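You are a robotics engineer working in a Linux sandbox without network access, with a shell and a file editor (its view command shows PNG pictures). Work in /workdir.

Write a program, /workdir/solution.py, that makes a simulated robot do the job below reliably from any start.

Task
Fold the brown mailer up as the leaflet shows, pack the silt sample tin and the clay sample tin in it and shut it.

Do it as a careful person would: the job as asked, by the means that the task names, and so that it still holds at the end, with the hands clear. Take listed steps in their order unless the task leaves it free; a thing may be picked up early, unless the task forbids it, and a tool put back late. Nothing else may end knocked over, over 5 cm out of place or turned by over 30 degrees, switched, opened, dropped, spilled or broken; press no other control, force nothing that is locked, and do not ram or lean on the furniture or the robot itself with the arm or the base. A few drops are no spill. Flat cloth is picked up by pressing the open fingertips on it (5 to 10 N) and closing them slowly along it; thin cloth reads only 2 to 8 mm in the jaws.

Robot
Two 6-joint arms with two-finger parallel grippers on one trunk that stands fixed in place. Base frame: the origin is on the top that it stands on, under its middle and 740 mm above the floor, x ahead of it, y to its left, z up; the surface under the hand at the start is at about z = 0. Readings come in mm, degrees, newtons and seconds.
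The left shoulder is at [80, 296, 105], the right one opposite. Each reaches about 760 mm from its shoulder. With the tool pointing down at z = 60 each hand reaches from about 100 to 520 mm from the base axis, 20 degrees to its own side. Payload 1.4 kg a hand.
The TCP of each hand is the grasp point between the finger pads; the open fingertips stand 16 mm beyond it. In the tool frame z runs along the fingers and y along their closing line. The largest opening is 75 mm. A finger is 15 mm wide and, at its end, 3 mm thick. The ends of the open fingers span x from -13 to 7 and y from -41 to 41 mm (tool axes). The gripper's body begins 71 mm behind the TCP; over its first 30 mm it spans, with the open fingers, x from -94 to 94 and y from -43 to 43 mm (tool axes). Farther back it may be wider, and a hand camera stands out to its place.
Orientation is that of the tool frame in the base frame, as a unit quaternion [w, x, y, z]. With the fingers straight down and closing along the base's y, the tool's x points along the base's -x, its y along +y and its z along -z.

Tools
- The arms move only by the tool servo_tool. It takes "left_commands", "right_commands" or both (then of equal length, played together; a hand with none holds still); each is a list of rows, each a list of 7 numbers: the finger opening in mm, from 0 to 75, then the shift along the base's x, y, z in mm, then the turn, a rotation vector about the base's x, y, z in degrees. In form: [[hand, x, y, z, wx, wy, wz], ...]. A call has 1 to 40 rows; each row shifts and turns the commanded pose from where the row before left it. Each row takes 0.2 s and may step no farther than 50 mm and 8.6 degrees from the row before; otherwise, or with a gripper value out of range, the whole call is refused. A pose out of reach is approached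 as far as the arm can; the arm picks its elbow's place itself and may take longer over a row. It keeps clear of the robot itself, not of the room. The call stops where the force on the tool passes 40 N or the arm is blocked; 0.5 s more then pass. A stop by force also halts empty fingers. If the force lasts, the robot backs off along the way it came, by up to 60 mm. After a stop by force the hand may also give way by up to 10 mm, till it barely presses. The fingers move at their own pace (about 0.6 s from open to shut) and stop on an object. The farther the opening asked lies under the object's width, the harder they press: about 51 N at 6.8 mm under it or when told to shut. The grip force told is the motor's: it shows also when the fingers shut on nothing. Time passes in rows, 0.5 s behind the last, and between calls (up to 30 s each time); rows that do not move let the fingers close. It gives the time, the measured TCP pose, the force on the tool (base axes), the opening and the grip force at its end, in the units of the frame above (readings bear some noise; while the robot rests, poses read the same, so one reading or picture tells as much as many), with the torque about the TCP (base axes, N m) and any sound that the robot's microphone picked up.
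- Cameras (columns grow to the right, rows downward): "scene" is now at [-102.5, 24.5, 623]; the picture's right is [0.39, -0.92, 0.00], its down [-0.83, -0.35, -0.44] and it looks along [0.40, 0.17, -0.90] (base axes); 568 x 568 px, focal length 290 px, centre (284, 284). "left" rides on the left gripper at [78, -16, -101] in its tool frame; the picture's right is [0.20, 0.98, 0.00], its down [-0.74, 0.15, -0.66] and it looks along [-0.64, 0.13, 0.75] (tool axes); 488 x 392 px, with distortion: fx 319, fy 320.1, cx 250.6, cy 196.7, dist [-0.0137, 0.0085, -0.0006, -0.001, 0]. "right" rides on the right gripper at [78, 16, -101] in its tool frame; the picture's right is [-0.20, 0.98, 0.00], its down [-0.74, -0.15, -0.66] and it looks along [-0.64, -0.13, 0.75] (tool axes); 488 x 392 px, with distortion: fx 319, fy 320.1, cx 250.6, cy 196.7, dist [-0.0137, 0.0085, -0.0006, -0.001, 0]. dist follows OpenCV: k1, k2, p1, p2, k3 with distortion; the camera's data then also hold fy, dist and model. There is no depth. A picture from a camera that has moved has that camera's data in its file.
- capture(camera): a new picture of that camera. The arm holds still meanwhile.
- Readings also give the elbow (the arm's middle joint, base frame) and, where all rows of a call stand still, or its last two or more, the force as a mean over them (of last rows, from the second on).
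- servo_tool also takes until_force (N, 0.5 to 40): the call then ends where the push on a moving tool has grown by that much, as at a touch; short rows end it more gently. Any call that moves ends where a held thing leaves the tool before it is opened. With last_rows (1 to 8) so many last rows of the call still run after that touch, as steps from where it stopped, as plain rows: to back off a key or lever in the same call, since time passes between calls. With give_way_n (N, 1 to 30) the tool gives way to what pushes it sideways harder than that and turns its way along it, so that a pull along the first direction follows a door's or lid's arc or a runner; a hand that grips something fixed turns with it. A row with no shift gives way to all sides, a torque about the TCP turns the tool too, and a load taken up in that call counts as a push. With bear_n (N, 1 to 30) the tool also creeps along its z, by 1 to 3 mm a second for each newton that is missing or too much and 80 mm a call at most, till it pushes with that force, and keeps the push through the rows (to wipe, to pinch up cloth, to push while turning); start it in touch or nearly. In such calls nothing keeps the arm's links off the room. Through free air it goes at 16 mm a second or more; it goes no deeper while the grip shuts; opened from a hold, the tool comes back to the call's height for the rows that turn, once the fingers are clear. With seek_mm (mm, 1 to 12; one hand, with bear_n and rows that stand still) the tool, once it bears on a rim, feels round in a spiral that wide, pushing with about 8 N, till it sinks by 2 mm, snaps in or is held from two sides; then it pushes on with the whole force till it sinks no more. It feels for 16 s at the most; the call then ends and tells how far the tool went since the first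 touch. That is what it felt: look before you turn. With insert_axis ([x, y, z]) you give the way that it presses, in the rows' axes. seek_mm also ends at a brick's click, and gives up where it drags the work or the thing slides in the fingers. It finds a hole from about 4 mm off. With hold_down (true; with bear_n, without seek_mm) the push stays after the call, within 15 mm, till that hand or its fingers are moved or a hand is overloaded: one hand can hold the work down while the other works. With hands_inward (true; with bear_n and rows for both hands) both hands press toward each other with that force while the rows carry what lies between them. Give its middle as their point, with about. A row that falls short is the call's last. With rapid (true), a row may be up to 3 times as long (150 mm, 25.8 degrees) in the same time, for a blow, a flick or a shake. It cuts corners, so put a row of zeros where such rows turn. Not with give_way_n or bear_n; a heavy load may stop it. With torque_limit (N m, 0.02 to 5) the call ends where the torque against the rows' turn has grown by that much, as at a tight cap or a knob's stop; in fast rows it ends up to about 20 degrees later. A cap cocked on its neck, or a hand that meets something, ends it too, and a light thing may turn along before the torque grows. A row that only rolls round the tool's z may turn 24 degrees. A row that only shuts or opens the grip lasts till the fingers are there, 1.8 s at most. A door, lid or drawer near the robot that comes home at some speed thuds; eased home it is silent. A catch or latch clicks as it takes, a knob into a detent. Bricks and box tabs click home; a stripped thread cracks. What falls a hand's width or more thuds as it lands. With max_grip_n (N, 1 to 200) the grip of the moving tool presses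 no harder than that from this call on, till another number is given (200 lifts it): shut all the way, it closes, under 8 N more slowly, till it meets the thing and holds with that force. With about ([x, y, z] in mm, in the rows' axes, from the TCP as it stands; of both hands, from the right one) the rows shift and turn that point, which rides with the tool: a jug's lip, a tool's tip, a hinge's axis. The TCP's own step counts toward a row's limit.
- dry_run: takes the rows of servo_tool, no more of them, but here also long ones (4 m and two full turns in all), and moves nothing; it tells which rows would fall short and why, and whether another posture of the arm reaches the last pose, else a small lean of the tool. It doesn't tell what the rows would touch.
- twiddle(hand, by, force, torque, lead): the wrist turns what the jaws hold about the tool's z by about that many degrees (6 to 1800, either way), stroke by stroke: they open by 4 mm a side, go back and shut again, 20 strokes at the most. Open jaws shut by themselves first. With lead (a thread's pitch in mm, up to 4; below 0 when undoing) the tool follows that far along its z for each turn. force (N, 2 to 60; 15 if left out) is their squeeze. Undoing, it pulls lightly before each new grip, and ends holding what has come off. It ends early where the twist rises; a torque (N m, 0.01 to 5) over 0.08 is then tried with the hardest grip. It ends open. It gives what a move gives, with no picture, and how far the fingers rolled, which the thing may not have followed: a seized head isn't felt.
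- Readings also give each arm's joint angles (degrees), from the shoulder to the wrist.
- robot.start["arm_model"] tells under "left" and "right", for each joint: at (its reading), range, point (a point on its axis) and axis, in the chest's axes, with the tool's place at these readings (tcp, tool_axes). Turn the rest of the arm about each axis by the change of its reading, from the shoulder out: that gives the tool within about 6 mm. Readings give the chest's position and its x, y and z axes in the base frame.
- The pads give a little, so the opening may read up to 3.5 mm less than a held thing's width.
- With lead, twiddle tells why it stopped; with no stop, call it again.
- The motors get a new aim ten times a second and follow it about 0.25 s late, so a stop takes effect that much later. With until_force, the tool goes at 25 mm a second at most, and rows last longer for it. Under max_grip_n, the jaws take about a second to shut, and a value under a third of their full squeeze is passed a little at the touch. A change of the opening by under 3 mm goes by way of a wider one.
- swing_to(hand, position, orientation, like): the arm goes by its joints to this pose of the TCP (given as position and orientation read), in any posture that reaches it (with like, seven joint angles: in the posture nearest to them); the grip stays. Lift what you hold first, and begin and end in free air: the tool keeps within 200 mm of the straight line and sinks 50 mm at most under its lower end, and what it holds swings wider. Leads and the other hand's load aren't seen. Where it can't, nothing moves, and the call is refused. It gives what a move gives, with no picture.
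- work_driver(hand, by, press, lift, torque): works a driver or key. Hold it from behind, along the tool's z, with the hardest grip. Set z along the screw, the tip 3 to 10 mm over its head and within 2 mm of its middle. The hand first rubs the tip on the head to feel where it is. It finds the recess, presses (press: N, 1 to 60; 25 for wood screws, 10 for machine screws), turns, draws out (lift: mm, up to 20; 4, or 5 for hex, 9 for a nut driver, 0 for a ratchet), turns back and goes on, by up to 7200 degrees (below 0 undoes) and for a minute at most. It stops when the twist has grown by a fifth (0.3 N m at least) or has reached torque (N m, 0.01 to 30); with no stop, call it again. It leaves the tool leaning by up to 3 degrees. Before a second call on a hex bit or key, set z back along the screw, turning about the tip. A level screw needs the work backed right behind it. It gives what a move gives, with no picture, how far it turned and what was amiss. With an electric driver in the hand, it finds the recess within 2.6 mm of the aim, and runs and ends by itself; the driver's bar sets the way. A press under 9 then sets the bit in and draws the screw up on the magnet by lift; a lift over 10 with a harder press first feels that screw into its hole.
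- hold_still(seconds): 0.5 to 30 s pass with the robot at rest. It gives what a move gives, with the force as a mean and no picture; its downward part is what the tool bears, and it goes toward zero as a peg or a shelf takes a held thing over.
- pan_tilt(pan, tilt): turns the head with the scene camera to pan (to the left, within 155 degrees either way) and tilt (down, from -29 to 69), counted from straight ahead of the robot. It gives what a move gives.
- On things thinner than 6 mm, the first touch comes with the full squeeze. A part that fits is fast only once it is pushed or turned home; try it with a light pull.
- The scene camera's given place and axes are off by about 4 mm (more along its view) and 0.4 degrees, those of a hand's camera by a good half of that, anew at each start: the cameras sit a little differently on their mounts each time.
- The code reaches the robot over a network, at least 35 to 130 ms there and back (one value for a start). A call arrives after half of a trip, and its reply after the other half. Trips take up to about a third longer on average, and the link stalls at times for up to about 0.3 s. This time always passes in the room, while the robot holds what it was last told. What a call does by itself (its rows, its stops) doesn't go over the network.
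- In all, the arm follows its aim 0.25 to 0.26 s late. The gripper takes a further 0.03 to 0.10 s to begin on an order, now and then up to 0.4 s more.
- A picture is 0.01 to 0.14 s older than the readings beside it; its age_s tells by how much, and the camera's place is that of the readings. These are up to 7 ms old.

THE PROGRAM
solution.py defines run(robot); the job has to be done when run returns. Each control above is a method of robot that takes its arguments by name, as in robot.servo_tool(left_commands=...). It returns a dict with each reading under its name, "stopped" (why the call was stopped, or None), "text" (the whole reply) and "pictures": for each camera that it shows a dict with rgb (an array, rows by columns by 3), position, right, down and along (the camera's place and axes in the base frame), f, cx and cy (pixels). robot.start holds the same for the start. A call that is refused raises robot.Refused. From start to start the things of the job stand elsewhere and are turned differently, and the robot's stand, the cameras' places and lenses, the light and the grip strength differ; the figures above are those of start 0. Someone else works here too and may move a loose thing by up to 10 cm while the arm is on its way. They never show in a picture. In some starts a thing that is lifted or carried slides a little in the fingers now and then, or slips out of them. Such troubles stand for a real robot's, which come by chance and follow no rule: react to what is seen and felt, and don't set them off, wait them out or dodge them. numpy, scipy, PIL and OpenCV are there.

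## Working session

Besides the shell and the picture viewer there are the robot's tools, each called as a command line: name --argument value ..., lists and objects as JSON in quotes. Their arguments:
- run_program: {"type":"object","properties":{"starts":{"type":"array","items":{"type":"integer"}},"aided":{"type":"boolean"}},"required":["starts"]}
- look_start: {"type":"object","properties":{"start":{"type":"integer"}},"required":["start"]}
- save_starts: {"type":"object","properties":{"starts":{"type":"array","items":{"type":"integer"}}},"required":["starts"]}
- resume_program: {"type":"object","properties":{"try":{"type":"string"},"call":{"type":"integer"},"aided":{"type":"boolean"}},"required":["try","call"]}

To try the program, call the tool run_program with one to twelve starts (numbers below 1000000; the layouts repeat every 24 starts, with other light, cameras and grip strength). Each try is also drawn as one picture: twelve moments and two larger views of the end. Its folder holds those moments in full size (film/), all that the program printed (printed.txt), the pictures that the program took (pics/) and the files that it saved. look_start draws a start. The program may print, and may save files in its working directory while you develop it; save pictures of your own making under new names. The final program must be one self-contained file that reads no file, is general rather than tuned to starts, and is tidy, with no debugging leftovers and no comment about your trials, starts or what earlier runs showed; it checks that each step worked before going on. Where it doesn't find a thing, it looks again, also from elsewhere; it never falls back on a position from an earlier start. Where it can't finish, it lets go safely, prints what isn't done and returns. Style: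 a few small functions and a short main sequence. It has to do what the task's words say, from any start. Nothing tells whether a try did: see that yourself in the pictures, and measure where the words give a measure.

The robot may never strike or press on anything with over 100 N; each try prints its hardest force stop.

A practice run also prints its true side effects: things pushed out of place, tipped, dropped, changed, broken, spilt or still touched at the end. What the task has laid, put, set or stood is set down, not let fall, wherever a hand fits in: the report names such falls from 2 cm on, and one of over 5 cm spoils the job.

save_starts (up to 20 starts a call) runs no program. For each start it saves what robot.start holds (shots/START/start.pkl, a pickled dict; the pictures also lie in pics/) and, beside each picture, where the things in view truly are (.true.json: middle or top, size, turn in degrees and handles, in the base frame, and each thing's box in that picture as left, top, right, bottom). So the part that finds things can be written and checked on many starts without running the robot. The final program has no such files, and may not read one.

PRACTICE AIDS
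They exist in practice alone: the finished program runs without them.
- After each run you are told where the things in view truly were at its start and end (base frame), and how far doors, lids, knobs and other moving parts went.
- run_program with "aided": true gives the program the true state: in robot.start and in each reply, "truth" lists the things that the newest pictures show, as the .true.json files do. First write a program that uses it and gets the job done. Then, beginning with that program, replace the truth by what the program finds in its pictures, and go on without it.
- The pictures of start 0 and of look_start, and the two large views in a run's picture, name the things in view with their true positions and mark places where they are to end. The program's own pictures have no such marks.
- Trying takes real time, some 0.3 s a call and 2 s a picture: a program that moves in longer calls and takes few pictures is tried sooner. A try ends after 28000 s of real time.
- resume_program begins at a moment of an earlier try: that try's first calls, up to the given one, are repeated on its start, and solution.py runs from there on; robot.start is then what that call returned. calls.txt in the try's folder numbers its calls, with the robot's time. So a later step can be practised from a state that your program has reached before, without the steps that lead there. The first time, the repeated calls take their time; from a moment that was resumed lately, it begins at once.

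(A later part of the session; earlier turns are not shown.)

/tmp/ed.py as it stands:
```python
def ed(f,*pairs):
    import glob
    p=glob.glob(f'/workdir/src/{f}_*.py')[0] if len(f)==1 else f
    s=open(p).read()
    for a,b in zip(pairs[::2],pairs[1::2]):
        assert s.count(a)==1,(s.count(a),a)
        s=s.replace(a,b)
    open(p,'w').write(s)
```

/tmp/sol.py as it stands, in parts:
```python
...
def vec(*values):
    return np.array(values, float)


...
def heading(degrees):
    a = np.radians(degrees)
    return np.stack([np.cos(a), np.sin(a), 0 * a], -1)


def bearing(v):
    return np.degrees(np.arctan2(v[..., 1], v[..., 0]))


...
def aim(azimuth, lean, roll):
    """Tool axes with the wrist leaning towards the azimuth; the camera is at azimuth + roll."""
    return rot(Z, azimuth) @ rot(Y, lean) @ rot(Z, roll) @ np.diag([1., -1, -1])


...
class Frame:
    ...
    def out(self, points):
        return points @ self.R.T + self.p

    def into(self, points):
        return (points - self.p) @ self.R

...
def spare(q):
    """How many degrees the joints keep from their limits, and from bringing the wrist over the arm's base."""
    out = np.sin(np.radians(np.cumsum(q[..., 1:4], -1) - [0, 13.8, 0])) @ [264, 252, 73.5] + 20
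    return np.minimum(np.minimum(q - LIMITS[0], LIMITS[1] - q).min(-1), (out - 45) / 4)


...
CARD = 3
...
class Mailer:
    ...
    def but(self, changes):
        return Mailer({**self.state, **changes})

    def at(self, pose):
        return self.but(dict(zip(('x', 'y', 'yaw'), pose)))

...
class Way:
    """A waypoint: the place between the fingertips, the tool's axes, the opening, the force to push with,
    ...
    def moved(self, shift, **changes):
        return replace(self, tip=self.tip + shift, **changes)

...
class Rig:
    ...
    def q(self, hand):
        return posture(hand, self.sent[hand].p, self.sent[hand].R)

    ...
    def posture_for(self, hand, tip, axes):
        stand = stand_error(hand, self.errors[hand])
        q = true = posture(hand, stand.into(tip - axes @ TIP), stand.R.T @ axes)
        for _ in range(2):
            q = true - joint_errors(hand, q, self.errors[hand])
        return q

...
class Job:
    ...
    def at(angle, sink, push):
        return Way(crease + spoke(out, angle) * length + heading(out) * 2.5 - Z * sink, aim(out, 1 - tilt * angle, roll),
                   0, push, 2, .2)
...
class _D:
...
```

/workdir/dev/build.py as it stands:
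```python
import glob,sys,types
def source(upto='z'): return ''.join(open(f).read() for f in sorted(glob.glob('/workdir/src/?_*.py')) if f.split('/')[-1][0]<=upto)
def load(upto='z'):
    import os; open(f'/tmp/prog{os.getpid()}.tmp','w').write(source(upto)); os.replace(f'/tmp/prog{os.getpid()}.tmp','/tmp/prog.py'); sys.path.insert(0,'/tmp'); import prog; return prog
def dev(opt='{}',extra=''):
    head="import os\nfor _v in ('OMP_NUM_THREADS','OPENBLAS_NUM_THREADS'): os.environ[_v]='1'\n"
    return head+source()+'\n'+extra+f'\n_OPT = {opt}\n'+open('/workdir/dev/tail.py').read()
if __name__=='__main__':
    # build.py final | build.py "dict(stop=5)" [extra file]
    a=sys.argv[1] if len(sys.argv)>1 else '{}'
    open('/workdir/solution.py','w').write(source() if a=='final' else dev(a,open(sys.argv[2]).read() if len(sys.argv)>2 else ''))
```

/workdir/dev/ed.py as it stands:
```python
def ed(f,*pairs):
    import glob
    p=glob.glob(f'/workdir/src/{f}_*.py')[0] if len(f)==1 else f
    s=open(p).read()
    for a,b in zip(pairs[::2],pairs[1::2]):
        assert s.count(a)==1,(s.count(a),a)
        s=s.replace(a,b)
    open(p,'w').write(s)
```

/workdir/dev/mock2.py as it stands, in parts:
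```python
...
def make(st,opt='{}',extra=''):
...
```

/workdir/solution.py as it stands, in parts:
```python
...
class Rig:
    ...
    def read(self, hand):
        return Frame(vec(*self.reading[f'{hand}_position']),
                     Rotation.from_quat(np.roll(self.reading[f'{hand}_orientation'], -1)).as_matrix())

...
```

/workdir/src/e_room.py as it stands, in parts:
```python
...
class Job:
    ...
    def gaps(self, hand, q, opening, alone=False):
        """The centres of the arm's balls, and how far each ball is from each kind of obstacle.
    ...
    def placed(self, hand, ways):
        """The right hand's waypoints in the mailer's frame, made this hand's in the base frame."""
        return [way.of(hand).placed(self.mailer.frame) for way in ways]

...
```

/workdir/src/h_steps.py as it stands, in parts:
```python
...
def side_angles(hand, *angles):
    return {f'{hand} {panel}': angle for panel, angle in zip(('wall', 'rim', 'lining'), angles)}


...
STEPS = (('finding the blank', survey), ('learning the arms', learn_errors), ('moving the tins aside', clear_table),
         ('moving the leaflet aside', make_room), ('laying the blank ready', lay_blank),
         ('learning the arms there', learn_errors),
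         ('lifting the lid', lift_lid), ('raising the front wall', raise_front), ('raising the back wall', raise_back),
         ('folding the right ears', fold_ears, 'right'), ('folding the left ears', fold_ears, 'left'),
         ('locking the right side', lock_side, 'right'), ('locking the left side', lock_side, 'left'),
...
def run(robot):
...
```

```bash
cd /workdir/dev; tail -n 4 /tmp/m0.txt; tail -n 4 /tmp/m22.txt; cat mock2.py | head -120; cat tail.py | sed -n 100,160p
```

```text
# 0 ALL OK 919.3999999999997 
   pics 101 cpu 32 pushes 2
# 22 ALL OK 1022.799999999999 
   pics 108 cpu 39 pushes 5
"""mock: a perfect robot; look() and calibration do nothing; the first picture is the start's"""
import sys,os,pickle,json,time; sys.path.insert(0,'/workdir/dev'); os.environ['OMP_NUM_THREADS']=os.environ['OPENBLAS_NUM_THREADS']='1'
import build
def make(st,opt='{}',extra=''):
    G={'__name__':'sol'}; import types; M=types.ModuleType('sol'); sys.modules['sol']=M; G=M.__dict__
    src=build.dev(opt,extra); open('/tmp/sol.py','w').write(src); exec(compile(src,'/tmp/sol.py','exec'),G); G['_OPT']['mock']=1; np=G['np']; S=M
    start=pickle.load(open(f'/workdir/shots/{st}/start.pkl','rb')); T={t['name']:t for t in json.load(open(f'/workdir/shots/{st}/pics/000_scene.true.json'))['things']}
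    TT={t['name']:t for c in ('left','right','scene') for t in json.load(open(f'/workdir/shots/{st}/pics/000_{c}.true.json'))['things']}
    class Mock:
        class Refused(Exception): pass
        def __init__(s):
            s.start=start; s.t=0; s.g={h:75 for h in S.SIDE}; s.pics=0; s.worst={}
            s.f={h:S.Frame(S.vec(*start[h+'_position']),S.Rotation.from_quat(np.roll(start[h+'_orientation'],-1)).as_matrix()) for h in S.SIDE}
        def reply(s):
            r=dict(text='',stopped=None,clock=s.t)
            for h,f in s.f.items():
                r[h+'_position']=f.p; r[h+'_orientation']=np.roll(S.Rotation.from_matrix(f.R).as_quat(),1); r[h+'_joint angles']=[0]*7; r[h+'_wrist_force']=[0,0,0]
                r[h+'_finger_gap']=s.g[h] if s.g[h]>0 else 45 if s.held.get(h) else 2.3
            return r
        held={}; tins=[]
        def grab(s,h,g):
            p=S.true_tool(h,s.f[h],S._D.job.rig.errors[h]).out(S.TIP)
            if g==0 and s.g[h]>50:
                n=len(s.tins); s.tins=[t for t in s.tins if S.norm(t-p)>15]; s.held[h]=len(s.tins)<n
            if g>50 and s.held.get(h): s.held[h]=False; s.tins.append(p*[1,1,0])
        def servo_tool(s,**kw):
            rows={h:kw[h+'_commands'] for h in S.SIDE if h+'_commands' in kw}; job=S._D.job
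            for h,v in rows.items():
                Q=[]
                for r in np.array(v):
                    assert S.norm(r[1:4])<=50 and S.norm(r[4:])<=8.6 and 0<=r[0]<=75,r; f=s.f[h]; s.f[h]=f=S.Frame(f.p+r[1:4],S.from_rotvec(r[4:])@f.R); s.grab(h,r[0]); s.g[h]=r[0]; Q.append(S.posture(h,f.p,f.R))
                Q=np.array(Q); g=job.gaps(h,Q,s.g[h])[1]; w=S._where()
                if 'travel' not in w: g[:,S.IS_FINGER,2:5]=99; g[:,:,2]=99
                m=np.r_[g.min((0,1)),S.spare(Q).min()]; bad={k:round(x) for k,x,l in zip(('self','other','card','table','tin','leaf','wall','joint'),m,(3,6,3,3,3,10,0,3)) if x<l}
                c=S.ball_centres(h,Q,s.g[h]); wy=(np.abs(c[...,1])+S.BALL_RADIUS).max()
                pass
                if bad: S._say('  MOCK',h,w[:50],bad)
            s.t+=.6+.2*len(v); return s.reply()
        def hold_still(s,seconds): s.t+=seconds; return s.reply()
        def capture(s,camera): return dict(text='',pictures={camera:start['pictures'][camera]})
        def __getattr__(s,n): return lambda **kw:s.reply()
    mock=Mock()
    def look(job,**k): mock.pics+=1; return 1
    S.Job.look=look
    def survey(job):
        first=job.rig.picture('scene',data=start['pictures']['scene'])[0]; job.leaflet=_fl([first],S.spot_blank(first))
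        t=T['brown mailer']; job.mailer=S.Mailer(dict(x=t['centre'][0],y=t['centre'][1],yaw=t['yaw'])); job.table=S.table_map(first,job.mailer)
        job.tins=[S.vec(*t['centre'][:2],0) for t in (TT['silt sample tin'],TT['clay sample tin'])]; mock.tins=list(job.tins); S.note_tins(job,None); S.widen_span(job,job.mailer.frame.out(S.EDGE_POINT))
        job.park(*S.SIDE)
    def learn(job):
        for h in S.SIDE:
            for q in S.spread_views(job,h,7):
                try: job.travel(h,q); mock.pics+=1
                except S.NoWay: S._say('MOCK view skipped')
            job.park(h)
    S.STEPS=tuple((n,{'survey':survey,'learn_errors':learn}.get(f.__name__,f),*a) for n,f,*a in S.STEPS)
    _fl=S.find_leaflet; S.find_leaflet=lambda p,m=None:None if S._D.job.mailer else _fl(p)
    S.agreement=lambda p,m:(-sum(abs(m[k]-S._D.job.mailer[k]) for k in m.state),1)
    def read_lid(job): job.approach('right',S.LID_VIEW); return job.mailer['lid'],job.mailer['flap']
    S.read_lid=read_lid
    S.find_tins=lambda p:list(mock.tins); S.Job.picture=lambda j,c:None
    S.Rig.land=lambda r,h,w:(r.follow(h,[w]),np.zeros(3))[1]; S.Rig.pin=lambda r,h,w:r.follow(h,[w])
    S.Rig.clicks=property(lambda r:S._D.n*2,lambda r,v:None)
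    return S,mock
if __name__=='__main__':
    os.makedirs(f'/tmp/w{os.getpid()}',exist_ok=True); os.chdir(f'/tmp/w{os.getpid()}')
    for st in sys.argv[2:]:
        S,mock=make(int(st),sys.argv[1]); t0=time.time(); print('#',st,end=' '); S.run(mock); print('   pics',mock.pics,'cpu',round(time.time()-t0),'pushes',sum(' push ' in l for l in S._D.lines))
        os.rename('trace.txt',f'/tmp/trace{st}.txt')


def _lens(K, shape=(392, 488)):
    p = object.__new__(Picture); p.K = K; p.clear = np.ones(shape, np.float32); return p


def _restore(robot, d):
    job = object.__new__(Job); r = job.rig = object.__new__(Rig)
    r.robot, r.reading, r.errors, r.gap, r.astray, r.clicks = robot, d['reading'], d['errors'], d['gap'], d['astray'], 0
    r.sent = {h: Frame(*f) for h, f in d['sent'].items()}; r.mounts = {h: Frame(*f) for h, f in d['mounts'].items()}
    r.lenses = {h: _lens(*v) for h, v in d['lenses'].items()}
    job.mailer = d['mailer'] and Mailer(d['mailer']); job.leaflet = d['leaflet'] and Frame(*d['leaflet']); job.table, job.tins = d['table'], list(d['tins'].values() if isinstance(d['tins'], dict) else d['tins'])
    job.sightings = [Sighting(c, _lens(K), Frame(*a), b and Frame(*b), Edges(**e), l) for c, K, a, b, e, l in d['sightings']]
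    r.touches = [(h, Frame(p, R), z) for h, p, R, z in d.get('touches', [])]; job.barred = []; job.refused = {h: [] for h in SIDE}; job.trail = dict.fromkeys(SIDE, PARK[None]); job.clicks_before = {}; job.span = d['span']; job.leaflet_home = d.get('home') and Frame(*d['home'])
    job.lies = [Mailer(m) for m in d['lies']]; job.random = np.random.default_rng(1); vars(job).update(d['more'])
    _D.n, _D.truth = d['n'], d['truth']
    return job


def run(robot):
    first = 0
    if _OPT.get('resume'):
        import glob as _glob
        found = [(abs(d['reading']['clock'] - robot.start['clock']) / 100 + sum(norm(np.subtract(d['reading'][h + '_position'], robot.start[h + '_position'])) for h in SIDE), k, f, d)
                 for name in _OPT['resume'].split() for f in _glob.glob(f'/workdir/runs/{name}*/states.pkl') for k, d in _pk.load(open(f, 'rb')).items()]
        off, first, f, d = min(found, key=lambda f: f[0]); print('resumed', f.split('/')[-2], first, round(off, 2)); job = _restore(robot, d)
    else:
        job = Job(robot)
    _D.job = job; _note('start', robot.start); steps = _OPT.get('steps', lambda s: s)(list(STEPS))
    try:
        for number, (name, step, *arguments) in list(enumerate(steps))[first:_OPT.get('stop')]:
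            _D.states[number] = _dump(job); t0 = _time.process_time()
            _say(f'== {number} {name}')
            def _logged(*a):
                try: step(*a)
                except Exception as e:
                    where = [f'{f.name}:{f.lineno}' for f in _tb.extract_tb(e.__traceback__)][1:]
                    _say('TROUBLE', repr(e), where, _angles()); print('trouble', number, _D.n, repr(e)[:120], [w for w in where if w[0] != '_'][:3], _angles()); raise
            persist(job, _logged, *arguments, **({'tries': _OPT['tries']} if 'tries' in _OPT else {}))
            _say(f"== done {number} clock {job.rig.reading['clock']:.0f} cpu {_time.process_time() - t0:.0f}", _angles())
        _D.states[number + 1] = _dump(job); print('ALL OK', job.rig.reading['clock'], _angles())
    except Exception as e:
        where = [f'{f.name}:{f.lineno}' for f in _tb.extract_tb(e.__traceback__)][1:]
        _say('FAILED', repr(e), where); print('FAILED', number, repr(e)[:200], where, _angles())
        if not _OPT.get('mock'): job.rig.call('capture', camera='scene')
    finally:
        open('trace.txt', 'w').write('\n'.join(_D.lines) + '\n'); _pk.dump(_D.log, open('log.pkl', 'wb')); _pk.dump(_D.states, open('states.pkl', 'wb'))
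```

```bash
cd /workdir/dev; python3 - <<'EOF'
from ed import ed
ed('h', """    for job.retries in range(tries):
        try:""", """    for retries in range(tries):
        job.retries = retries
        try:""", "if job.retries == tries - 1:", "if retries == tries - 1:")
EOF
cat > pk.py <<'EOF'
import sys,os,time
from mock2 import make
os.makedirs(f'/tmp/w{os.getpid()}',exist_ok=True); os.chdir(f'/tmp/w{os.getpid()}')
for pose,tin in eval(sys.argv[1]):
    S,mock=make(0,'dict(mock=1)')
    def prep(job):
        a={'front':90,'back':90,'left front ear':90,'right front ear':90,'left back ear':90,'right back ear':90}
        for h in S.SIDE: a.update(S.side_angles(h,90,81,99))
        job.mailer=job.mailer.at(pose).but(a)
        t=job.mailer.frame.out(S.vec(*tin,0)) if tin else S.vec(215,-400,0)
        job.tins=[t,S.vec(215,400,0)]; mock.tins=list(job.tins)
    S.STEPS=(S.STEPS[0],('prep',prep),S.STEPS[13])
    print(pose,tin,end=' '); S.run(mock); print('  ',[S._D.job.mailer.frame.into(t).round() for t in mock.tins], S._D.job.mailer.pose.round(), [l for l in S._D.lines if 'MOCK' in l][:3])
EOF
(timeout 200 python3 pk.py "[((295,112,-131),(113,0)),((180,0,-118),None),((230,30,-110),None),((205,-50,-125),None)]" > /tmp/p1.txt 2>&1 & timeout 200 python3 pk.py "[((205,0,-118),(113,0)),((260,-60,-118),None),((205,60,-118),None),((150,0,-118),None),((205,0,-118),(-113,0))]" > /tmp/p2.txt 2>&1; wait); cat /tmp/p1.txt /tmp/p2.txt
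```

```text
(295, 112, -131) (113, 0) trouble 2 27 NoWay('no free way is found for the right arm') ['pack_tins:2061', 'rearrange:2047', 'take_hold:1874'] 
trouble 2 33 NoWay('no free way is found for the left arm') ['pack_tins:2068', 'put_in:2025', 'approach:1013'] 
trouble 2 37 NoWay('no free way is found for the right arm') ['pack_tins:2061', 'rearrange:2047', 'take_hold:1874'] 
trouble 2 43 NoWay('no free way is found for the left arm') ['pack_tins:2068', 'put_in:2025', 'approach:1013'] 
trouble 2 47 NoWay('no free way is found for the right arm') ['pack_tins:2061', 'rearrange:2047', 'take_hold:1874'] 
FAILED 2 Trouble(NoWay('no free way is found for the right arm')) ['persist:2153'] 
   [array([-120., -249.,    0.]), array([-131., -358.,    0.])] [ 325.  146. -131.] ["4   MOCK right servo_tool<travel<park<survey<persist {'wall': -66}"]
(180, 0, -118) None ALL OK 54.8 
   [array([-28.,  -3.,   0.]), array([28., -3.,  0.])] [ 180.    0. -118.] ["4   MOCK right servo_tool<travel<park<survey<persist {'wall': -66}"]
(230, 30, -110) None ALL OK 52.199999999999996 
   [array([-28.,  -3.,   0.]), array([28., -3.,  0.])] [ 230.   30. -110.] ["4   MOCK right servo_tool<travel<park<survey<persist {'wall': -66}", "14   MOCK right servo_tool<stroke<put_in<pack_tins<persist {'other': -13, 'joint': 2}", "15   MOCK right servo_tool<set_down<put_in<pack_tins<persist {'other': -13}"]
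(205, -50, -125) None ALL OK 58.599999999999994 
   [array([-28.,  -3.,   0.]), array([28., -3.,  0.])] [ 205.  -50. -125.] ["4   MOCK right servo_tool<travel<park<survey<persist {'wall': -66}"]
(205, 0, -118) (113, 0) ALL OK 67.80000000000001 
   [array([-28.,  -3.,   0.]), array([28., -3.,  0.])] [ 226.   40. -118.] ["4   MOCK right servo_tool<travel<park<survey<persist {'wall': -66}", "21   MOCK right servo_tool<stroke<put_in<pack_tins<persist {'other': -1, 'joint': 0}", "22   MOCK right servo_tool<set_down<put_in<pack_tins<persist {'other': -2}"]
(260, -60, -118) None ALL OK 54.39999999999999 
   [array([-28.,  -3.,   0.]), array([28., -3.,  0.])] [ 260.  -60. -118.] ["4   MOCK right servo_tool<travel<park<survey<persist {'wall': -66}", "29   MOCK left servo_tool<stroke<put_in<pack_tins<persist {'other': -9, 'joint': -1}", "30   MOCK left servo_tool<set_down<put_in<pack_tins<persist {'other': -10}"]
(205, 60, -118) None trouble 2 14 Trouble('the right hand cannot reach there') ['pack_tins:2068', 'put_in:2027', 'stroke:1020'] 
trouble 2 41 Trouble('the right hand cannot reach there') ['pack_tins:2068', 'put_in:2027', 'stroke:1020'] 
trouble 2 53 Trouble('the right hand cannot reach there') ['pack_tins:2068', 'put_in:2027', 'stroke:1020'] 
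trouble 2 65 Trouble('the right hand cannot reach there') ['pack_tins:2068', 'put_in:2027', 'stroke:1020'] 
trouble 2 77 Trouble('the right hand cannot reach there') ['pack_tins:2068', 'put_in:2027', 'stroke:1020'] 
FAILED 2 Trouble(Trouble('the right hand cannot reach there')) ['persist:2153'] 
   [array([28., -3.,  0.]), array([190., -10.,   0.])] [ 205.   60. -118.] ["4   MOCK right servo_tool<travel<park<survey<persist {'wall': -66}"]
(150, 0, -118) None ALL OK 57.4 
   [array([-28.,  -3.,   0.]), array([28., -3.,  0.])] [ 150.    0. -118.] ["4   MOCK right servo_tool<travel<park<survey<persist {'wall': -66}"]
(205, 0, -118) (-113, 0) ALL OK 68.4 
   [array([28., -3.,  0.]), array([-28.,  -3.,   0.])] [ 184.  -40. -118.] ["4   MOCK right servo_tool<travel<park<survey<persist {'wall': -66}"]
```

```bash
cd /workdir/dev; python3 - <<'EOF'
from ed import ed
ed('h', "hand = 'left' if away[1] > 0 else 'right'", "hand = 'left' if goal[1] + job.mailer['y'] > 0 else 'right'",
"""    away = job.mailer.frame.p - foot
""", "", "heading(bearing(away))", "heading(bearing(job.mailer.frame.p - foot))", "(70, 70, 35)", "(40, 30, 20)")
EOF
cat > pk2.py <<'EOF'
import sys,os,time
from mock2 import make
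os.makedirs(f'/tmp/w{os.getpid()}',exist_ok=True); os.chdir(f'/tmp/w{os.getpid()}')
S,mock=make(0,'dict(mock=1)'); np=S.np
S.STEPS=S.STEPS[:1]; S.run(mock); job=S._D.job
a={'front':90,'back':90,'left front ear':90,'right front ear':90,'left back ear':90,'right back ear':90}
for h in S.SIDE: a.update(S.side_angles(h,90,81,99))
print({h:job.rig.q(h).round() for h in S.SIDE})
for pose in [(205,0,-118),(230,0,-118),(205,25,-118),(205,-25,-118),(235,28,-118),(235,-28,-118),(180,0,-118)]:
    job.mailer=job.mailer.at(pose).but(a)
    for h in S.SIDE:
        out=[]
        for z,lean in ((75,0),(82,0),(89,0),(89,6),(89,12)):
            w=job.placed(h,[S.Way(S.vec(-28,-3,z),S.aim(0,lean,0))])[0]; q=job.rig.posture_for(h,w.tip,w.axes); g=job.gaps(h,q[None],46)[1].min((0,1))
            out.append((round(float(S.spare(q))),round(g[1]),round(g[2])))
        print(pose,h,out)
EOF
python3 pk2.py
```

```text
ALL OK 4.0 
{'left': array([ 12., -15.,  95.,  72.,  90.,  -0.]), 'right': array([ 12., -15.,  95.,  72.,  90.,  -0.])}
(205, 0, -118) left [(16, 65, 8), (14, 64, 8), (12, 65, 8), (18, 69, 8), (22, 77, 8)]
(205, 0, -118) right [(12, 22, 7), (11, 22, 7), (9, 22, 7), (18, 42, 7), (26, 63, 7)]
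(230, 0, -118) left [(15, 45, 8), (13, 45, 8), (12, 45, 8), (17, 53, 8), (21, 66, 8)]
(230, 0, -118) right [(11, 21, 8), (9, 20, 8), (8, 18, 8), (17, 37, 8), (25, 57, 8)]
(205, 25, -118) left [(18, 81, 8), (16, 81, 8), (15, 81, 8), (19, 88, 8), (23, 98, 8)]
(205, 25, -118) right [(9, -2, 7), (7, -2, 7), (6, -2, 7), (15, 19, 7), (24, 40, 7)]
(205, -25, -118) left [(13, 43, 8), (11, 42, 8), (10, 42, 8), (15, 53, 8), (21, 59, 8)]
(205, -25, -118) right [(15, 47, 7), (14, 46, 7), (12, 46, 7), (20, 66, 7), (27, 86, 7)]
(235, 28, -118) left [(17, 64, 8), (16, 64, 8), (14, 64, 8), (18, 76, 8), (22, 91, 8)]
(235, 28, -118) right [(6, -5, 7), (4, -8, 7), (2, -9, 7), (13, 9, 7), (23, 30, 7)]
(235, -28, -118) left [(11, 23, 8), (10, 22, 8), (8, 22, 8), (14, 28, 8), (19, 39, 8)]
(235, -28, -118) right [(14, 47, 8), (12, 46, 8), (11, 45, 8), (19, 63, 8), (27, 83, 8)]
(180, 0, -118) left [(16, 69, 8), (15, 69, 8), (13, 68, 8), (18, 84, 8), (24, 94, 8)]
(180, 0, -118) right [(14, 31, 7), (12, 31, 7), (11, 31, 7), (19, 51, 7), (27, 73, 7)]
```

```bash
cd /workdir/dev; python3 - <<'EOF'
from ed import ed
ed('h', "Way(vec(190, -10, 92), aim(0, 0, 0))", "Way(vec(190, -10, 94), aim(0, 8, 0))",
"GRIP_HEIGHT + CARD), entry.axes)", "GRIP_HEIGHT + CARD), aim(0, 0, 0))",
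"down.moved(Z * 83, step=20)", "down.moved(Z * 85, axes=entry.axes, step=20)",
"[replace(entry, gap=56, step=25).moved(Z * -14)]", "[replace(entry, gap=56, step=25)]")
EOF
(timeout 200 python3 pk.py "[((295,112,-131),(113,0)),((180,0,-118),None),((230,28,-110),None),((205,-28,-125),None),((290,-60,-100),None)]" > /tmp/p1.txt 2>&1 & timeout 200 python3 pk.py "[((205,0,-118),(113,0)),((260,-60,-118),None),((205,60,-118),None),((150,0,-118),None),((205,0,-118),(-113,0)),((205,0,-118),None)]" > /tmp/p2.txt 2>&1; wait); cat /tmp/p1.txt /tmp/p2.txt | cut -c1-330
```

```text
(295, 112, -131) (113, 0) ALL OK 129.0 
   [array([28., -3.,  0.]), array([-28.,  -3.,   0.])] [ 205.    0. -118.] ["4   MOCK right servo_tool<travel<park<survey<persist {'wall': -66}"]
(180, 0, -118) None ALL OK 54.6 
   [array([-28.,  -3.,   0.]), array([28., -3.,  0.])] [ 180.    0. -118.] ["4   MOCK right servo_tool<travel<park<survey<persist {'wall': -66}"]
(230, 28, -110) None ALL OK 50.8 
   [array([-28.,  -3.,   0.]), array([28., -3.,  0.])] [ 230.   28. -110.] ["4   MOCK right servo_tool<travel<park<survey<persist {'wall': -66}", "15   MOCK right servo_tool<set_down<put_in<pack_tins<persist {'other': 2}", "16   MOCK right servo_tool<set_down<put_in<pack_tins<persist {'other': 3}"]
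(205, -28, -125) None ALL OK 55.8 
   [array([-28.,  -3.,   0.]), array([28., -3.,  0.])] [ 205.  -28. -125.] ["4   MOCK right servo_tool<travel<park<survey<persist {'wall': -66}", "13   MOCK right servo_tool<travel<reach<approach<put_in<pack_tins< {'wall': -1}", "18   MOCK right servo_tool<stroke<put_in<pack_tins<persist {'wall': -1}"]
(290, -60, -100) None ALL OK 69.4 
   [array([-28.,  -3.,   0.]), array([28., -3.,  0.])] [ 205.    0. -118.] ["4   MOCK right servo_tool<travel<park<survey<persist {'wall': -66}"]
(205, 0, -118) (113, 0) ALL OK 102.60000000000002 
   [array([28., -3.,  0.]), array([-28.,  -3.,   0.])] [ 205.    0. -118.] ["4   MOCK right servo_tool<travel<park<survey<persist {'wall': -66}"]
(260, -60, -118) None ALL OK 69.2 
   [array([-28.,  -3.,   0.]), array([28., -3.,  0.])] [ 205.    0. -118.] ["4   MOCK right servo_tool<travel<park<survey<persist {'wall': -66}"]
(205, 60, -118) None ALL OK 68.8 
   [array([-28.,  -3.,   0.]), array([28., -3.,  0.])] [ 205.    0. -118.] ["4   MOCK right servo_tool<travel<park<survey<persist {'wall': -66}"]
(150, 0, -118) None ALL OK 70.4 
   [array([-28.,  -3.,   0.]), array([28., -3.,  0.])] [ 205.    0. -118.] ["4   MOCK right servo_tool<travel<park<survey<persist {'wall': -66}"]
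(205, 0, -118) (-113, 0) ALL OK 121.60000000000002 
   [array([28., -3.,  0.]), array([-28.,  -3.,   0.])] [ 205.    0. -118.] ["4   MOCK right servo_tool<travel<park<survey<persist {'wall': -66}"]
(205, 0, -118) None ALL OK 53.8 
   [array([-28.,  -3.,   0.]), array([28., -3.,  0.])] [ 205.    0. -118.] ["4   MOCK right servo_tool<travel<park<survey<persist {'wall': -66}"]
```

```bash
cd /workdir/dev; python3 build.py final; cp ../solution.py final_c.py; python3 -c "import ast;ast.parse(open('/workdir/solution.py').read())"; python3 -m pyflakes ../solution.py 2>/dev/null | head; wc -l ../solution.py
```

```text
2161 ../solution.py
```

run_program --starts '[216,217,218,219,220,221,222,223,224,225,226,227]'

```text
start 216: the program ran to its end; ended at 1207 s after 622 calls; force stops 0; side effects: none; picture: runs/103_start216/film.png
truly, at the start (base frame, mm): brown mailer middle [136.0, 154.0, 2.0], turned -89.0 degrees; silt sample tin middle [117.0, 486.0, 12.0], turned 150.0 degrees; brown mailer inside top [140.0, 154.0, 3.0], turned -89.0 degrees; clay sample tin middle [338.0, -176.0, 12.0], turned 123.0 degrees; brown mailer tuck flap middle [374.0, 158.0, 2.0], turned to -0.0 degrees (shut 90.0, open 0.0); brown mailer left lid wing middle [297.0, 253.0, 2.0], turned to 0.0 degrees (shut 90.0, open 0.0); brown mailer lid middle [298.0, 156.0, 2.0], turned to -0.0 degrees (shut 90.0, open 0.0); mailer leaflet middle [517.0, 105.0, 133.0], turned -80.0 degrees; brown mailer left back ear middle [215.0, 263.0, 2.0], turned to 0.0 degrees (shut 90.0, open 0.0); brown mailer back wall middle [218.0, 155.0, 2.0], turned to -0.0 degrees (shut 90.0, open 0.0); brown mailer right lid wing middle [300.0, 59.0, 2.0], turned to 0.0 degrees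 (shut 90.0, open 0.0); brown mailer right back ear middle [218.0, 46.0, 2.0], turned to 0.0 degrees (shut 90.0, open 0.0); brown mailer left outer wall middle [134.0, 270.0, 2.0], turned to -0.0 degrees (shut 90.0, open 0.0); brown mailer right outer wall middle [138.0, 38.0, 2.0], turned to -0.0 degrees (shut 90.0, open 0.0); brown mailer right wall top middle [139.0, 7.0, 2.0], turned to 0.0 degrees (shut 90.0, open 0.0); brown mailer left front ear middle [54.0, 261.0, 2.0], turned to -0.0 degrees (shut 90.0, open 0.0)
truly, at the end (base frame, mm): silt sample tin middle [212.0, -76.0, 15.0], turned -94.0 degrees; brown mailer right wall top middle [211.0, -136.0, 57.0], turned to 81.1 degrees (shut 90.0, open 0.0); brown mailer right inner wall middle [211.0, -132.0, 31.0], turned to 98.1 degrees (shut 90.0, open 0.0); brown mailer lid middle [218.0, -51.0, 54.0], turned to 91.1 degrees (shut 90.0, open 0.0); mailer leaflet middle [517.0, 105.0, 133.0], turned -80.0 degrees; brown mailer left wall top middle [224.0, 34.0, 57.0], turned to 80.8 degrees (shut 90.0, open 0.0); brown mailer left inner wall middle [224.0, 30.0, 31.0], turned to 98.4 degrees (shut 90.0, open 0.0); brown mailer front wall middle [163.0, -47.0, 29.0], turned to 89.0 degrees (shut 90.0, open 0.0)
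truly, parts that move: brown mailer tuck flap turns from 90 (shut) to 0 (open) degrees: -0 at the start, -2.2 to 125.1 on the way, 88.4 at the end; brown mailer left lid wing turns from 90 (shut) to 0 (open) degrees: 0 at the start, 0 to 162.9 on the way, 96.7 at the end; brown mailer lid turns from 90 (shut) to 0 (open) degrees: -0 at the start, -2.8 to 91.2 on the way, 91.1 at the end; brown mailer left back ear turns from 90 (shut) to 0 (open) degrees: 0 at the start, -36.4 to 151.3 on the way, 89.5 at the end; brown mailer back wall turns from 90 (shut) to 0 (open) degrees: -0 at the start, -0 to 150.1 on the way, 91.4 at the end; brown mailer right lid wing turns from 90 (shut) to 0 (open) degrees: 0 at the start, -33.8 to 162.8 on the way, 94.6 at the end; brown mailer right back ear turns from 90 (shut) to 0 (open) degrees: 0 at the start, -36.4 to 142.8 on the way, 89.4 at the end; brown mailer left outer wall turns from 90 (shut) to 0 (open) degrees: -0 at the start, -0.1 to 90.7 on the way, 89.5 at the end
The mailer is folded, packed and shut.

start 217: the program ran to its end; ended at 1354 s after 737 calls; force stops 0; side effects: none; picture: runs/103_start217/film.png
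truly, at the start (base frame, mm): brown mailer middle [149.0, 128.0, 2.0], turned 117.0 degrees; silt sample tin middle [187.0, -176.0, 12.0], turned -10.0 degrees; brown mailer inside top [146.0, 126.0, 3.0], turned 117.0 degrees; clay sample tin middle [101.0, 555.0, 12.0], turned 125.0 degrees; brown mailer front wall middle [221.0, 165.0, 2.0], turned to 0.0 degrees (shut 90.0, open 0.0); brown mailer right front ear middle [170.0, 261.0, 2.0], turned to -0.0 degrees (shut 90.0, open 0.0); brown mailer left front ear middle [270.0, 68.0, 2.0], turned to -0.0 degrees (shut 90.0, open 0.0); brown mailer right outer wall middle [96.0, 231.0, 2.0], turned to -0.0 degrees (shut 90.0, open 0.0); brown mailer left inner wall middle [231.0, -30.0, 2.0], turned to 0.0 degrees (shut 90.0, open 0.0); brown mailer right wall top middle [82.0, 258.0, 2.0], turned to 0.0 degrees (shut 90.0, open 0.0); brown mailer right inner wall middle [68.0, 285.0, 2.0], turned to 0.0 degrees (shut 90.0, open 0.0); brown mailer left outer wall middle [203.0, 25.0, 2.0], turned to -0.0 degrees (shut 90.0, open 0.0); brown mailer left wall top middle [217.0, -3.0, 2.0], turned to 0.0 degrees (shut 90.0, open 0.0); brown mailer back wall middle [77.0, 90.0, 2.0], turned to -0.0 degrees (shut 90.0, open 0.0); brown mailer right back ear middle [28.0, 187.0, 2.0], turned to 0.0 degrees (shut 90.0, open 0.0); brown mailer left back ear middle [128.0, -5.0, 2.0], turned to 0.0 degrees (shut 90.0, open 0.0)
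truly, at the end (base frame, mm): clay sample tin middle [215.0, -77.0, 15.0], turned -149.0 degrees; brown mailer right wall top middle [215.0, -132.0, 57.0], turned to 80.3 degrees (shut 90.0, open 0.0); brown mailer right outer wall middle [215.0, -135.0, 29.0], turned to 89.6 degrees (shut 90.0, open 0.0); brown mailer right inner wall middle [215.0, -128.0, 31.0], turned to 98.9 degrees (shut 90.0, open 0.0); brown mailer lid middle [220.0, -47.0, 54.0], turned to 91.1 degrees (shut 90.0, open 0.0); brown mailer left wall top middle [225.0, 38.0, 57.0], turned to 83.9 degrees (shut 90.0, open 0.0); brown mailer left inner wall middle [225.0, 34.0, 30.0], turned to 95.3 degrees (shut 90.0, open 0.0); brown mailer front wall middle [166.0, -44.0, 29.0], turned to 89.0 degrees (shut 90.0, open 0.0)
truly, parts that move: brown mailer front wall turns from 90 (shut) to 0 (open) degrees: 0 at the start, -0.2 to 157.2 on the way, 89 at the end; brown mailer right front ear turns from 90 (shut) to 0 (open) degrees: -0 at the start, -66.5 to 151.5 on the way, 89.5 at the end; brown mailer left front ear turns from 90 (shut) to 0 (open) degrees: -0 at the start, -66.5 to 150.9 on the way, 89.5 at the end; brown mailer right outer wall turns from 90 (shut) to 0 (open) degrees: -0 at the start, -0.1 to 90.5 on the way, 89.6 at the end; brown mailer left inner wall turns from 90 (shut) to 0 (open) degrees: 0 at the start, 0 to 101.1 on the way, 95.3 at the end; brown mailer right wall top turns from 90 (shut) to 0 (open) degrees: 0 at the start, -0.1 to 85.8 on the way, 80.3 at the end; brown mailer right inner wall turns from 90 (shut) to 0 (open) degrees: 0 at the start, 0 to 110.7 on the way, 98.9 at the end; brown mailer left outer wall turns from 90 (shut) to 0 (open) degrees: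 -0 at the start, -0.1 to 90.5 on the way, 89.5 at the end
The mailer is folded, packed and shut.

start 218: the program ran to its end; ended at 1203 s after 627 calls; force stops 0; side effects: none; picture: runs/103_start218/film.png
truly, at the start (base frame, mm): brown mailer middle [149.0, -141.0, 2.0], turned -102.0 degrees; silt sample tin middle [100.0, 114.0, 12.0], turned 135.0 degrees; brown mailer inside top [153.0, -142.0, 3.0], turned -102.0 degrees; clay sample tin middle [172.0, -481.0, 12.0], turned -159.0 degrees; mailer leaflet middle [522.0, -202.0, 133.0], turned -81.0 degrees; brown mailer tuck flap middle [381.0, -192.0, 2.0], turned to -0.0 degrees (shut 90.0, open 0.0); brown mailer right lid wing middle [287.0, -270.0, 2.0], turned to 0.0 degrees (shut 90.0, open 0.0); brown mailer lid middle [307.0, -176.0, 2.0], turned to -0.0 degrees (shut 90.0, open 0.0); brown mailer right back ear middle [204.0, -264.0, 2.0], turned to 0.0 degrees (shut 90.0, open 0.0); brown mailer back wall middle [229.0, -158.0, 2.0], turned to -0.0 degrees (shut 90.0, open 0.0); brown mailer left lid wing middle [328.0, -81.0, 2.0], turned to 0.0 degrees (shut 90.0, open 0.0); brown mailer right outer wall middle [124.0, -254.0, 2.0], turned to -0.0 degrees (shut 90.0, open 0.0); brown mailer right wall top middle [117.0, -284.0, 2.0], turned to 0.0 degrees (shut 90.0, open 0.0); brown mailer left back ear middle [251.0, -52.0, 2.0], turned to 0.0 degrees (shut 90.0, open 0.0); brown mailer right inner wall middle [111.0, -314.0, 2.0], turned to 0.0 degrees (shut 90.0, open 0.0); brown mailer left inner wall middle [187.0, 32.0, 2.0], turned to 0.0 degrees (shut 90.0, open 0.0)
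truly, at the end (base frame, mm): silt sample tin middle [206.0, -71.0, 15.0], turned 110.0 degrees; brown mailer right wall top middle [208.0, -131.0, 57.0], turned to 80.1 degrees (shut 90.0, open 0.0); brown mailer right inner wall middle [208.0, -127.0, 31.0], turned to 99.1 degrees (shut 90.0, open 0.0); mailer leaflet middle [522.0, -202.0, 133.0], turned -81.0 degrees; brown mailer lid middle [214.0, -46.0, 54.0], turned to 91.1 degrees (shut 90.0, open 0.0); brown mailer left wall top middle [220.0, 39.0, 57.0], turned to 82.2 degrees (shut 90.0, open 0.0); brown mailer left outer wall middle [220.0, 42.0, 29.0], turned to 89.5 degrees (shut 90.0, open 0.0); brown mailer left inner wall middle [220.0, 35.0, 30.0], turned to 97.0 degrees (shut 90.0, open 0.0); brown mailer front wall middle [159.0, -42.0, 29.0], turned to 88.4 degrees (shut 90.0, open 0.0)
truly, parts that move: brown mailer tuck flap turns from 90 (shut) to 0 (open) degrees: -0 at the start, -0 to 112.3 on the way, 88.4 at the end; brown mailer right lid wing turns from 90 (shut) to 0 (open) degrees: 0 at the start, -33.5 to 163.7 on the way, 95.6 at the end; brown mailer lid turns from 90 (shut) to 0 (open) degrees: -0 at the start, -7.1 to 91.1 on the way, 91.1 at the end; brown mailer right back ear turns from 90 (shut) to 0 (open) degrees: 0 at the start, -60.9 to 163.2 on the way, 89.5 at the end; brown mailer back wall turns from 90 (shut) to 0 (open) degrees: -0 at the start, -0 to 156.9 on the way, 91.4 at the end; brown mailer left lid wing turns from 90 (shut) to 0 (open) degrees: 0 at the start, 0 to 161.6 on the way, 95 at the end; brown mailer right outer wall turns from 90 (shut) to 0 (open) degrees: -0 at the start, -0 to 90.7 on the way, 89.6 at the end; brown mailer right wall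 top turns from 90 (shut) to 0 (open) degrees: 0 at the start, 0 to 84.9 on the way, 80.1 at the end
The mailer is folded, packed and shut.

start 219: the program ran to its end; ended at 1636 s after 931 calls; force stops 0; side effects: none; picture: runs/103_start219/film.png
truly, at the start (base frame, mm): brown mailer middle [132.0, 124.0, 2.0], turned 99.0 degrees; silt sample tin middle [77.0, -143.0, 12.0], turned 152.0 degrees; brown mailer inside top [128.0, 123.0, 3.0], turned 99.0 degrees; clay sample tin middle [155.0, 450.0, 12.0], turned -6.0 degrees; brown mailer right front ear middle [195.0, 243.0, 2.0], turned to -0.0 degrees (shut 90.0, open 0.0); brown mailer front wall middle [213.0, 136.0, 2.0], turned to 0.0 degrees (shut 90.0, open 0.0); brown mailer right outer wall middle [115.0, 238.0, 2.0], turned to -0.0 degrees (shut 90.0, open 0.0); brown mailer right wall top middle [110.0, 269.0, 2.0], turned to 0.0 degrees (shut 90.0, open 0.0); brown mailer right inner wall middle [105.0, 299.0, 2.0], turned to 0.0 degrees (shut 90.0, open 0.0); brown mailer left front ear middle [228.0, 29.0, 2.0], turned to -0.0 degrees (shut 90.0, open 0.0); brown mailer left inner wall middle [160.0, -51.0, 2.0], turned to 0.0 degrees (shut 90.0, open 0.0); brown mailer left wall top middle [155.0, -21.0, 2.0], turned to 0.0 degrees (shut 90.0, open 0.0); brown mailer right back ear middle [36.0, 219.0, 2.0], turned to 0.0 degrees (shut 90.0, open 0.0); brown mailer left outer wall middle [150.0, 9.0, 2.0], turned to -0.0 degrees (shut 90.0, open 0.0); brown mailer back wall middle [52.0, 111.0, 2.0], turned to -0.0 degrees (shut 90.0, open 0.0)
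truly, at the end (base frame, mm): clay sample tin middle [213.0, -81.0, 15.0], turned -61.0 degrees; brown mailer right wall top middle [213.0, -136.0, 57.0], turned to 81.8 degrees (shut 90.0, open 0.0); brown mailer right inner wall middle [213.0, -132.0, 31.0], turned to 97.4 degrees (shut 90.0, open 0.0); brown mailer lid middle [219.0, -51.0, 54.0], turned to 91.1 degrees (shut 90.0, open 0.0); brown mailer left wall top middle [226.0, 34.0, 57.0], turned to 83.8 degrees (shut 90.0, open 0.0); brown mailer left inner wall middle [225.0, 31.0, 30.0], turned to 95.4 degrees (shut 90.0, open 0.0); brown mailer front wall middle [165.0, -47.0, 29.0], turned to 89.0 degrees (shut 90.0, open 0.0)
truly, parts that move: brown mailer right front ear turns from 90 (shut) to 0 (open) degrees: -0 at the start, -68.3 to 168.4 on the way, 89.5 at the end; brown mailer front wall turns from 90 (shut) to 0 (open) degrees: 0 at the start, -0.2 to 157.7 on the way, 89 at the end; brown mailer right outer wall turns from 90 (shut) to 0 (open) degrees: -0 at the start, -0 to 90.7 on the way, 89.5 at the end; brown mailer right wall top turns from 90 (shut) to 0 (open) degrees: 0 at the start, -0.1 to 82.8 on the way, 81.8 at the end; brown mailer right inner wall turns from 90 (shut) to 0 (open) degrees: 0 at the start, 0 to 105.8 on the way, 97.4 at the end; brown mailer left front ear turns from 90 (shut) to 0 (open) degrees: -0 at the start, -68.3 to 154.9 on the way, 89.5 at the end; brown mailer left inner wall turns from 90 (shut) to 0 (open) degrees: 0 at the start, 0 to 107 on the way, 95.4 at the end; brown mailer left wall top turns from 90 (shut) to 0 (open) degrees: 0 at the start, -0.8 to 85.4 on the way, 83.8 at the end
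The mailer is folded, packed and shut.

start 220: the program ran to its end; ended at 1322 s after 734 calls; force stops 1, the hardest at 45 N; side effects: mailer on the floor; clay tin on the floor; picture: runs/103_start220/film.png
truly, at the start (base frame, mm): brown mailer middle [158.0, 119.0, 2.0], turned 103.0 degrees; silt sample tin middle [8.0, -101.0, 12.0], turned -104.0 degrees; brown mailer inside top [154.0, 119.0, 3.0], turned 103.0 degrees; clay sample tin middle [16.0, 486.0, 12.0], turned 4.0 degrees; brown mailer right front ear middle [212.0, 243.0, 2.0], turned to -0.0 degrees (shut 90.0, open 0.0); brown mailer front wall middle [237.0, 138.0, 2.0], turned to 0.0 degrees (shut 90.0, open 0.0); brown mailer right outer wall middle [132.0, 232.0, 2.0], turned to -0.0 degrees (shut 90.0, open 0.0); brown mailer right wall top middle [125.0, 262.0, 2.0], turned to 0.0 degrees (shut 90.0, open 0.0); brown mailer right inner wall middle [118.0, 292.0, 2.0], turned to 0.0 degrees (shut 90.0, open 0.0); brown mailer left front ear middle [261.0, 32.0, 2.0], turned to -0.0 degrees (shut 90.0, open 0.0); brown mailer left inner wall middle [198.0, -53.0, 2.0], turned to 0.0 degrees (shut 90.0, open 0.0); brown mailer left wall top middle [191.0, -24.0, 2.0], turned to 0.0 degrees (shut 90.0, open 0.0); brown mailer right back ear middle [56.0, 207.0, 2.0], turned to 0.0 degrees (shut 90.0, open 0.0); brown mailer left outer wall middle [184.0, 6.0, 2.0], turned to -0.0 degrees (shut 90.0, open 0.0); brown mailer back wall middle [79.0, 101.0, 2.0], turned to -0.0 degrees (shut 90.0, open 0.0); brown mailer left back ear middle [105.0, -4.0, 2.0], turned to 0.0 degrees (shut 90.0, open 0.0)
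truly, at the end (base frame, mm): silt sample tin middle [221.0, 37.0, 12.0], turned -145.0 degrees; clay sample tin middle [2365.0, -64.0, -717.0], turned -82.0 degrees
truly, parts that move: brown mailer right front ear turns from 90 (shut) to 0 (open) degrees: -0 at the start, -69 to 92.5 on the way, 89.5 at the end; brown mailer front wall turns from 90 (shut) to 0 (open) degrees: 0 at the start, -0.2 to 158 on the way, 90.8 at the end; brown mailer right outer wall turns from 90 (shut) to 0 (open) degrees: -0 at the start, -0 to 90.5 on the way, 89.5 at the end; brown mailer right wall top turns from 90 (shut) to 0 (open) degrees: 0 at the start, 0 to 95.7 on the way, 95 at the end; brown mailer right inner wall turns from 90 (shut) to 0 (open) degrees: 0 at the start, 0 to 110.8 on the way, 85.4 at the end; brown mailer left front ear turns from 90 (shut) to 0 (open) degrees: -0 at the start, -69 to 160.5 on the way, 89.5 at the end; brown mailer left inner wall turns from 90 (shut) to 0 (open) degrees: 0 at the start, -0.8 to 110.7 on the way, 93.8 at the end; brown mailer left wall top turns from 90 (shut) to 0 (open) degrees: 0 at the start, -0.9 to 85.5 on the way, 85.5 at the end
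Stopped because the mailer is not made out. Not done: packing the tins, folding the flap and right wing, folding the left wing, shutting the lid, putting the leaflet back

start 221: the program ran to its end; ended at 703 s after 433 calls; force stops 1, the hardest at 43 N; side effects: mailer front is still touched; picture: runs/103_start221/film.png
truly, at the start (base frame, mm): brown mailer middle [248.0, -348.0, 2.0], turned -75.0 degrees; silt sample tin middle [40.0, 87.0, 12.0], turned 22.0 degrees; brown mailer inside top [251.0, -347.0, 3.0], turned -75.0 degrees; clay sample tin middle [434.0, -499.0, 12.0], turned -161.0 degrees; brown mailer right front ear middle [198.0, -473.0, 2.0], turned to -0.0 degrees (shut 90.0, open 0.0); brown mailer right wall top middle [286.0, -490.0, 2.0], turned to 0.0 degrees (shut 90.0, open 0.0); brown mailer right inner wall middle [293.0, -519.0, 2.0], turned to 0.0 degrees (shut 90.0, open 0.0); brown mailer right outer wall middle [278.0, -460.0, 2.0], turned to -0.0 degrees (shut 90.0, open 0.0); brown mailer front wall middle [169.0, -369.0, 2.0], turned to 0.0 degrees (shut 90.0, open 0.0); brown mailer right back ear middle [353.0, -432.0, 2.0], turned to 0.0 degrees (shut 90.0, open 0.0); brown mailer back wall middle [326.0, -327.0, 2.0], turned to -0.0 degrees (shut 90.0, open 0.0); brown mailer left front ear middle [142.0, -264.0, 2.0], turned to -0.0 degrees (shut 90.0, open 0.0); brown mailer right lid wing middle [429.0, -400.0, 2.0], turned to 0.0 degrees (shut 90.0, open 0.0); brown mailer left outer wall middle [218.0, -236.0, 2.0], turned to -0.0 degrees (shut 90.0, open 0.0); mailer leaflet middle [543.0, -94.0, 133.0], turned -51.0 degrees; brown mailer left wall top middle [210.0, -206.0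, 2.0], turned to 0.0 degrees (shut 90.0, open 0.0)
truly, at the end (base frame, mm): brown mailer middle [116.0, 21.0, 2.0], turned -109.0 degrees; silt sample tin middle [216.0, 402.0, 12.0], turned -68.0 degrees; brown mailer inside top [120.0, 20.0, 3.0], turned -109.0 degrees; clay sample tin middle [434.0, -499.0, 12.0], turned -161.0 degrees; brown mailer left lid wing middle [207.0, 93.0, 109.0], turned to 0.3 degrees (shut 90.0, open 0.0); brown mailer right lid wing middle [135.0, -85.0, 110.0], turned to 30.4 degrees (shut 90.0, open 0.0); brown mailer left back ear middle [209.0, 104.0, 27.0], turned to -10.0 degrees (shut 90.0, open 0.0); brown mailer left inner wall middle [173.0, 189.0, 2.0], turned to 0.2 degrees (shut 90.0, open 0.0); brown mailer left wall top middle [163.0, 160.0, 2.0], turned to -0.2 degrees (shut 90.0, open 0.0); brown mailer tuck flap middle [178.0, 0.0, 185.0], turned to 0.1 degrees (shut 90.0, open 0.0); brown mailer left outer wall middle [154.0, 131.0, 2.0], turned to 0.0 degrees (shut 90.0, open 0.0); brown mailer right back ear middle [139.0, -101.0, 27.0], turned to -9.2 degrees (shut 90.0, open 0.0); brown mailer lid middle [175.0, 1.0, 109.0], turned to 4.9 degrees (shut 90.0, open 0.0); brown mailer left front ear middle [86.0, 140.0, 29.0], turned to -40.6 degrees (shut 90.0, open 0.0); mailer leaflet middle [624.0, -222.0, 133.0], turned -53.0 degrees; brown mailer back wall middle [170.0, 3.0, 29.0], turned to 83.0 degrees (shut 90.0, open 0.0)
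truly, parts that move: brown mailer right front ear turns from 90 (shut) to 0 (open) degrees: -0 at the start, -73 to -0 on the way, -40.6 at the end; brown mailer right wall top turns from 90 (shut) to 0 (open) degrees: 0 at the start, 0 to 0 on the way, 0 at the end; brown mailer right inner wall turns from 90 (shut) to 0 (open) degrees: 0 at the start, 0 to 0 on the way, -0 at the end; brown mailer right outer wall turns from 90 (shut) to 0 (open) degrees: -0 at the start, -0.1 to 0.5 on the way, 0 at the end; brown mailer front wall turns from 90 (shut) to 0 (open) degrees: 0 at the start, 0 to 159.2 on the way, 96.2 at the end; brown mailer right back ear turns from 90 (shut) to 0 (open) degrees: 0 at the start, -24.6 to 0.1 on the way, -9.2 at the end; brown mailer back wall turns from 90 (shut) to 0 (open) degrees: -0 at the start, -0 to 146.5 on the way, 83 at the end; brown mailer left front ear turns from 90 (shut) to 0 (open) degrees: -0 at the start, -73 to 0.1 on the way, -40.6 at the end
Stopped because no free way is found for the right arm. Not done: raising the back wall, folding the right ears, folding the left ears, locking the right side, locking the left side, packing the tins, folding the flap and right wing, folding the left wing, shutting the lid, putting the leaflet back

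start 222: the program ran to its end; ended at 1183 s after 624 calls; force stops 0; side effects: none; picture: runs/103_start222/film.png
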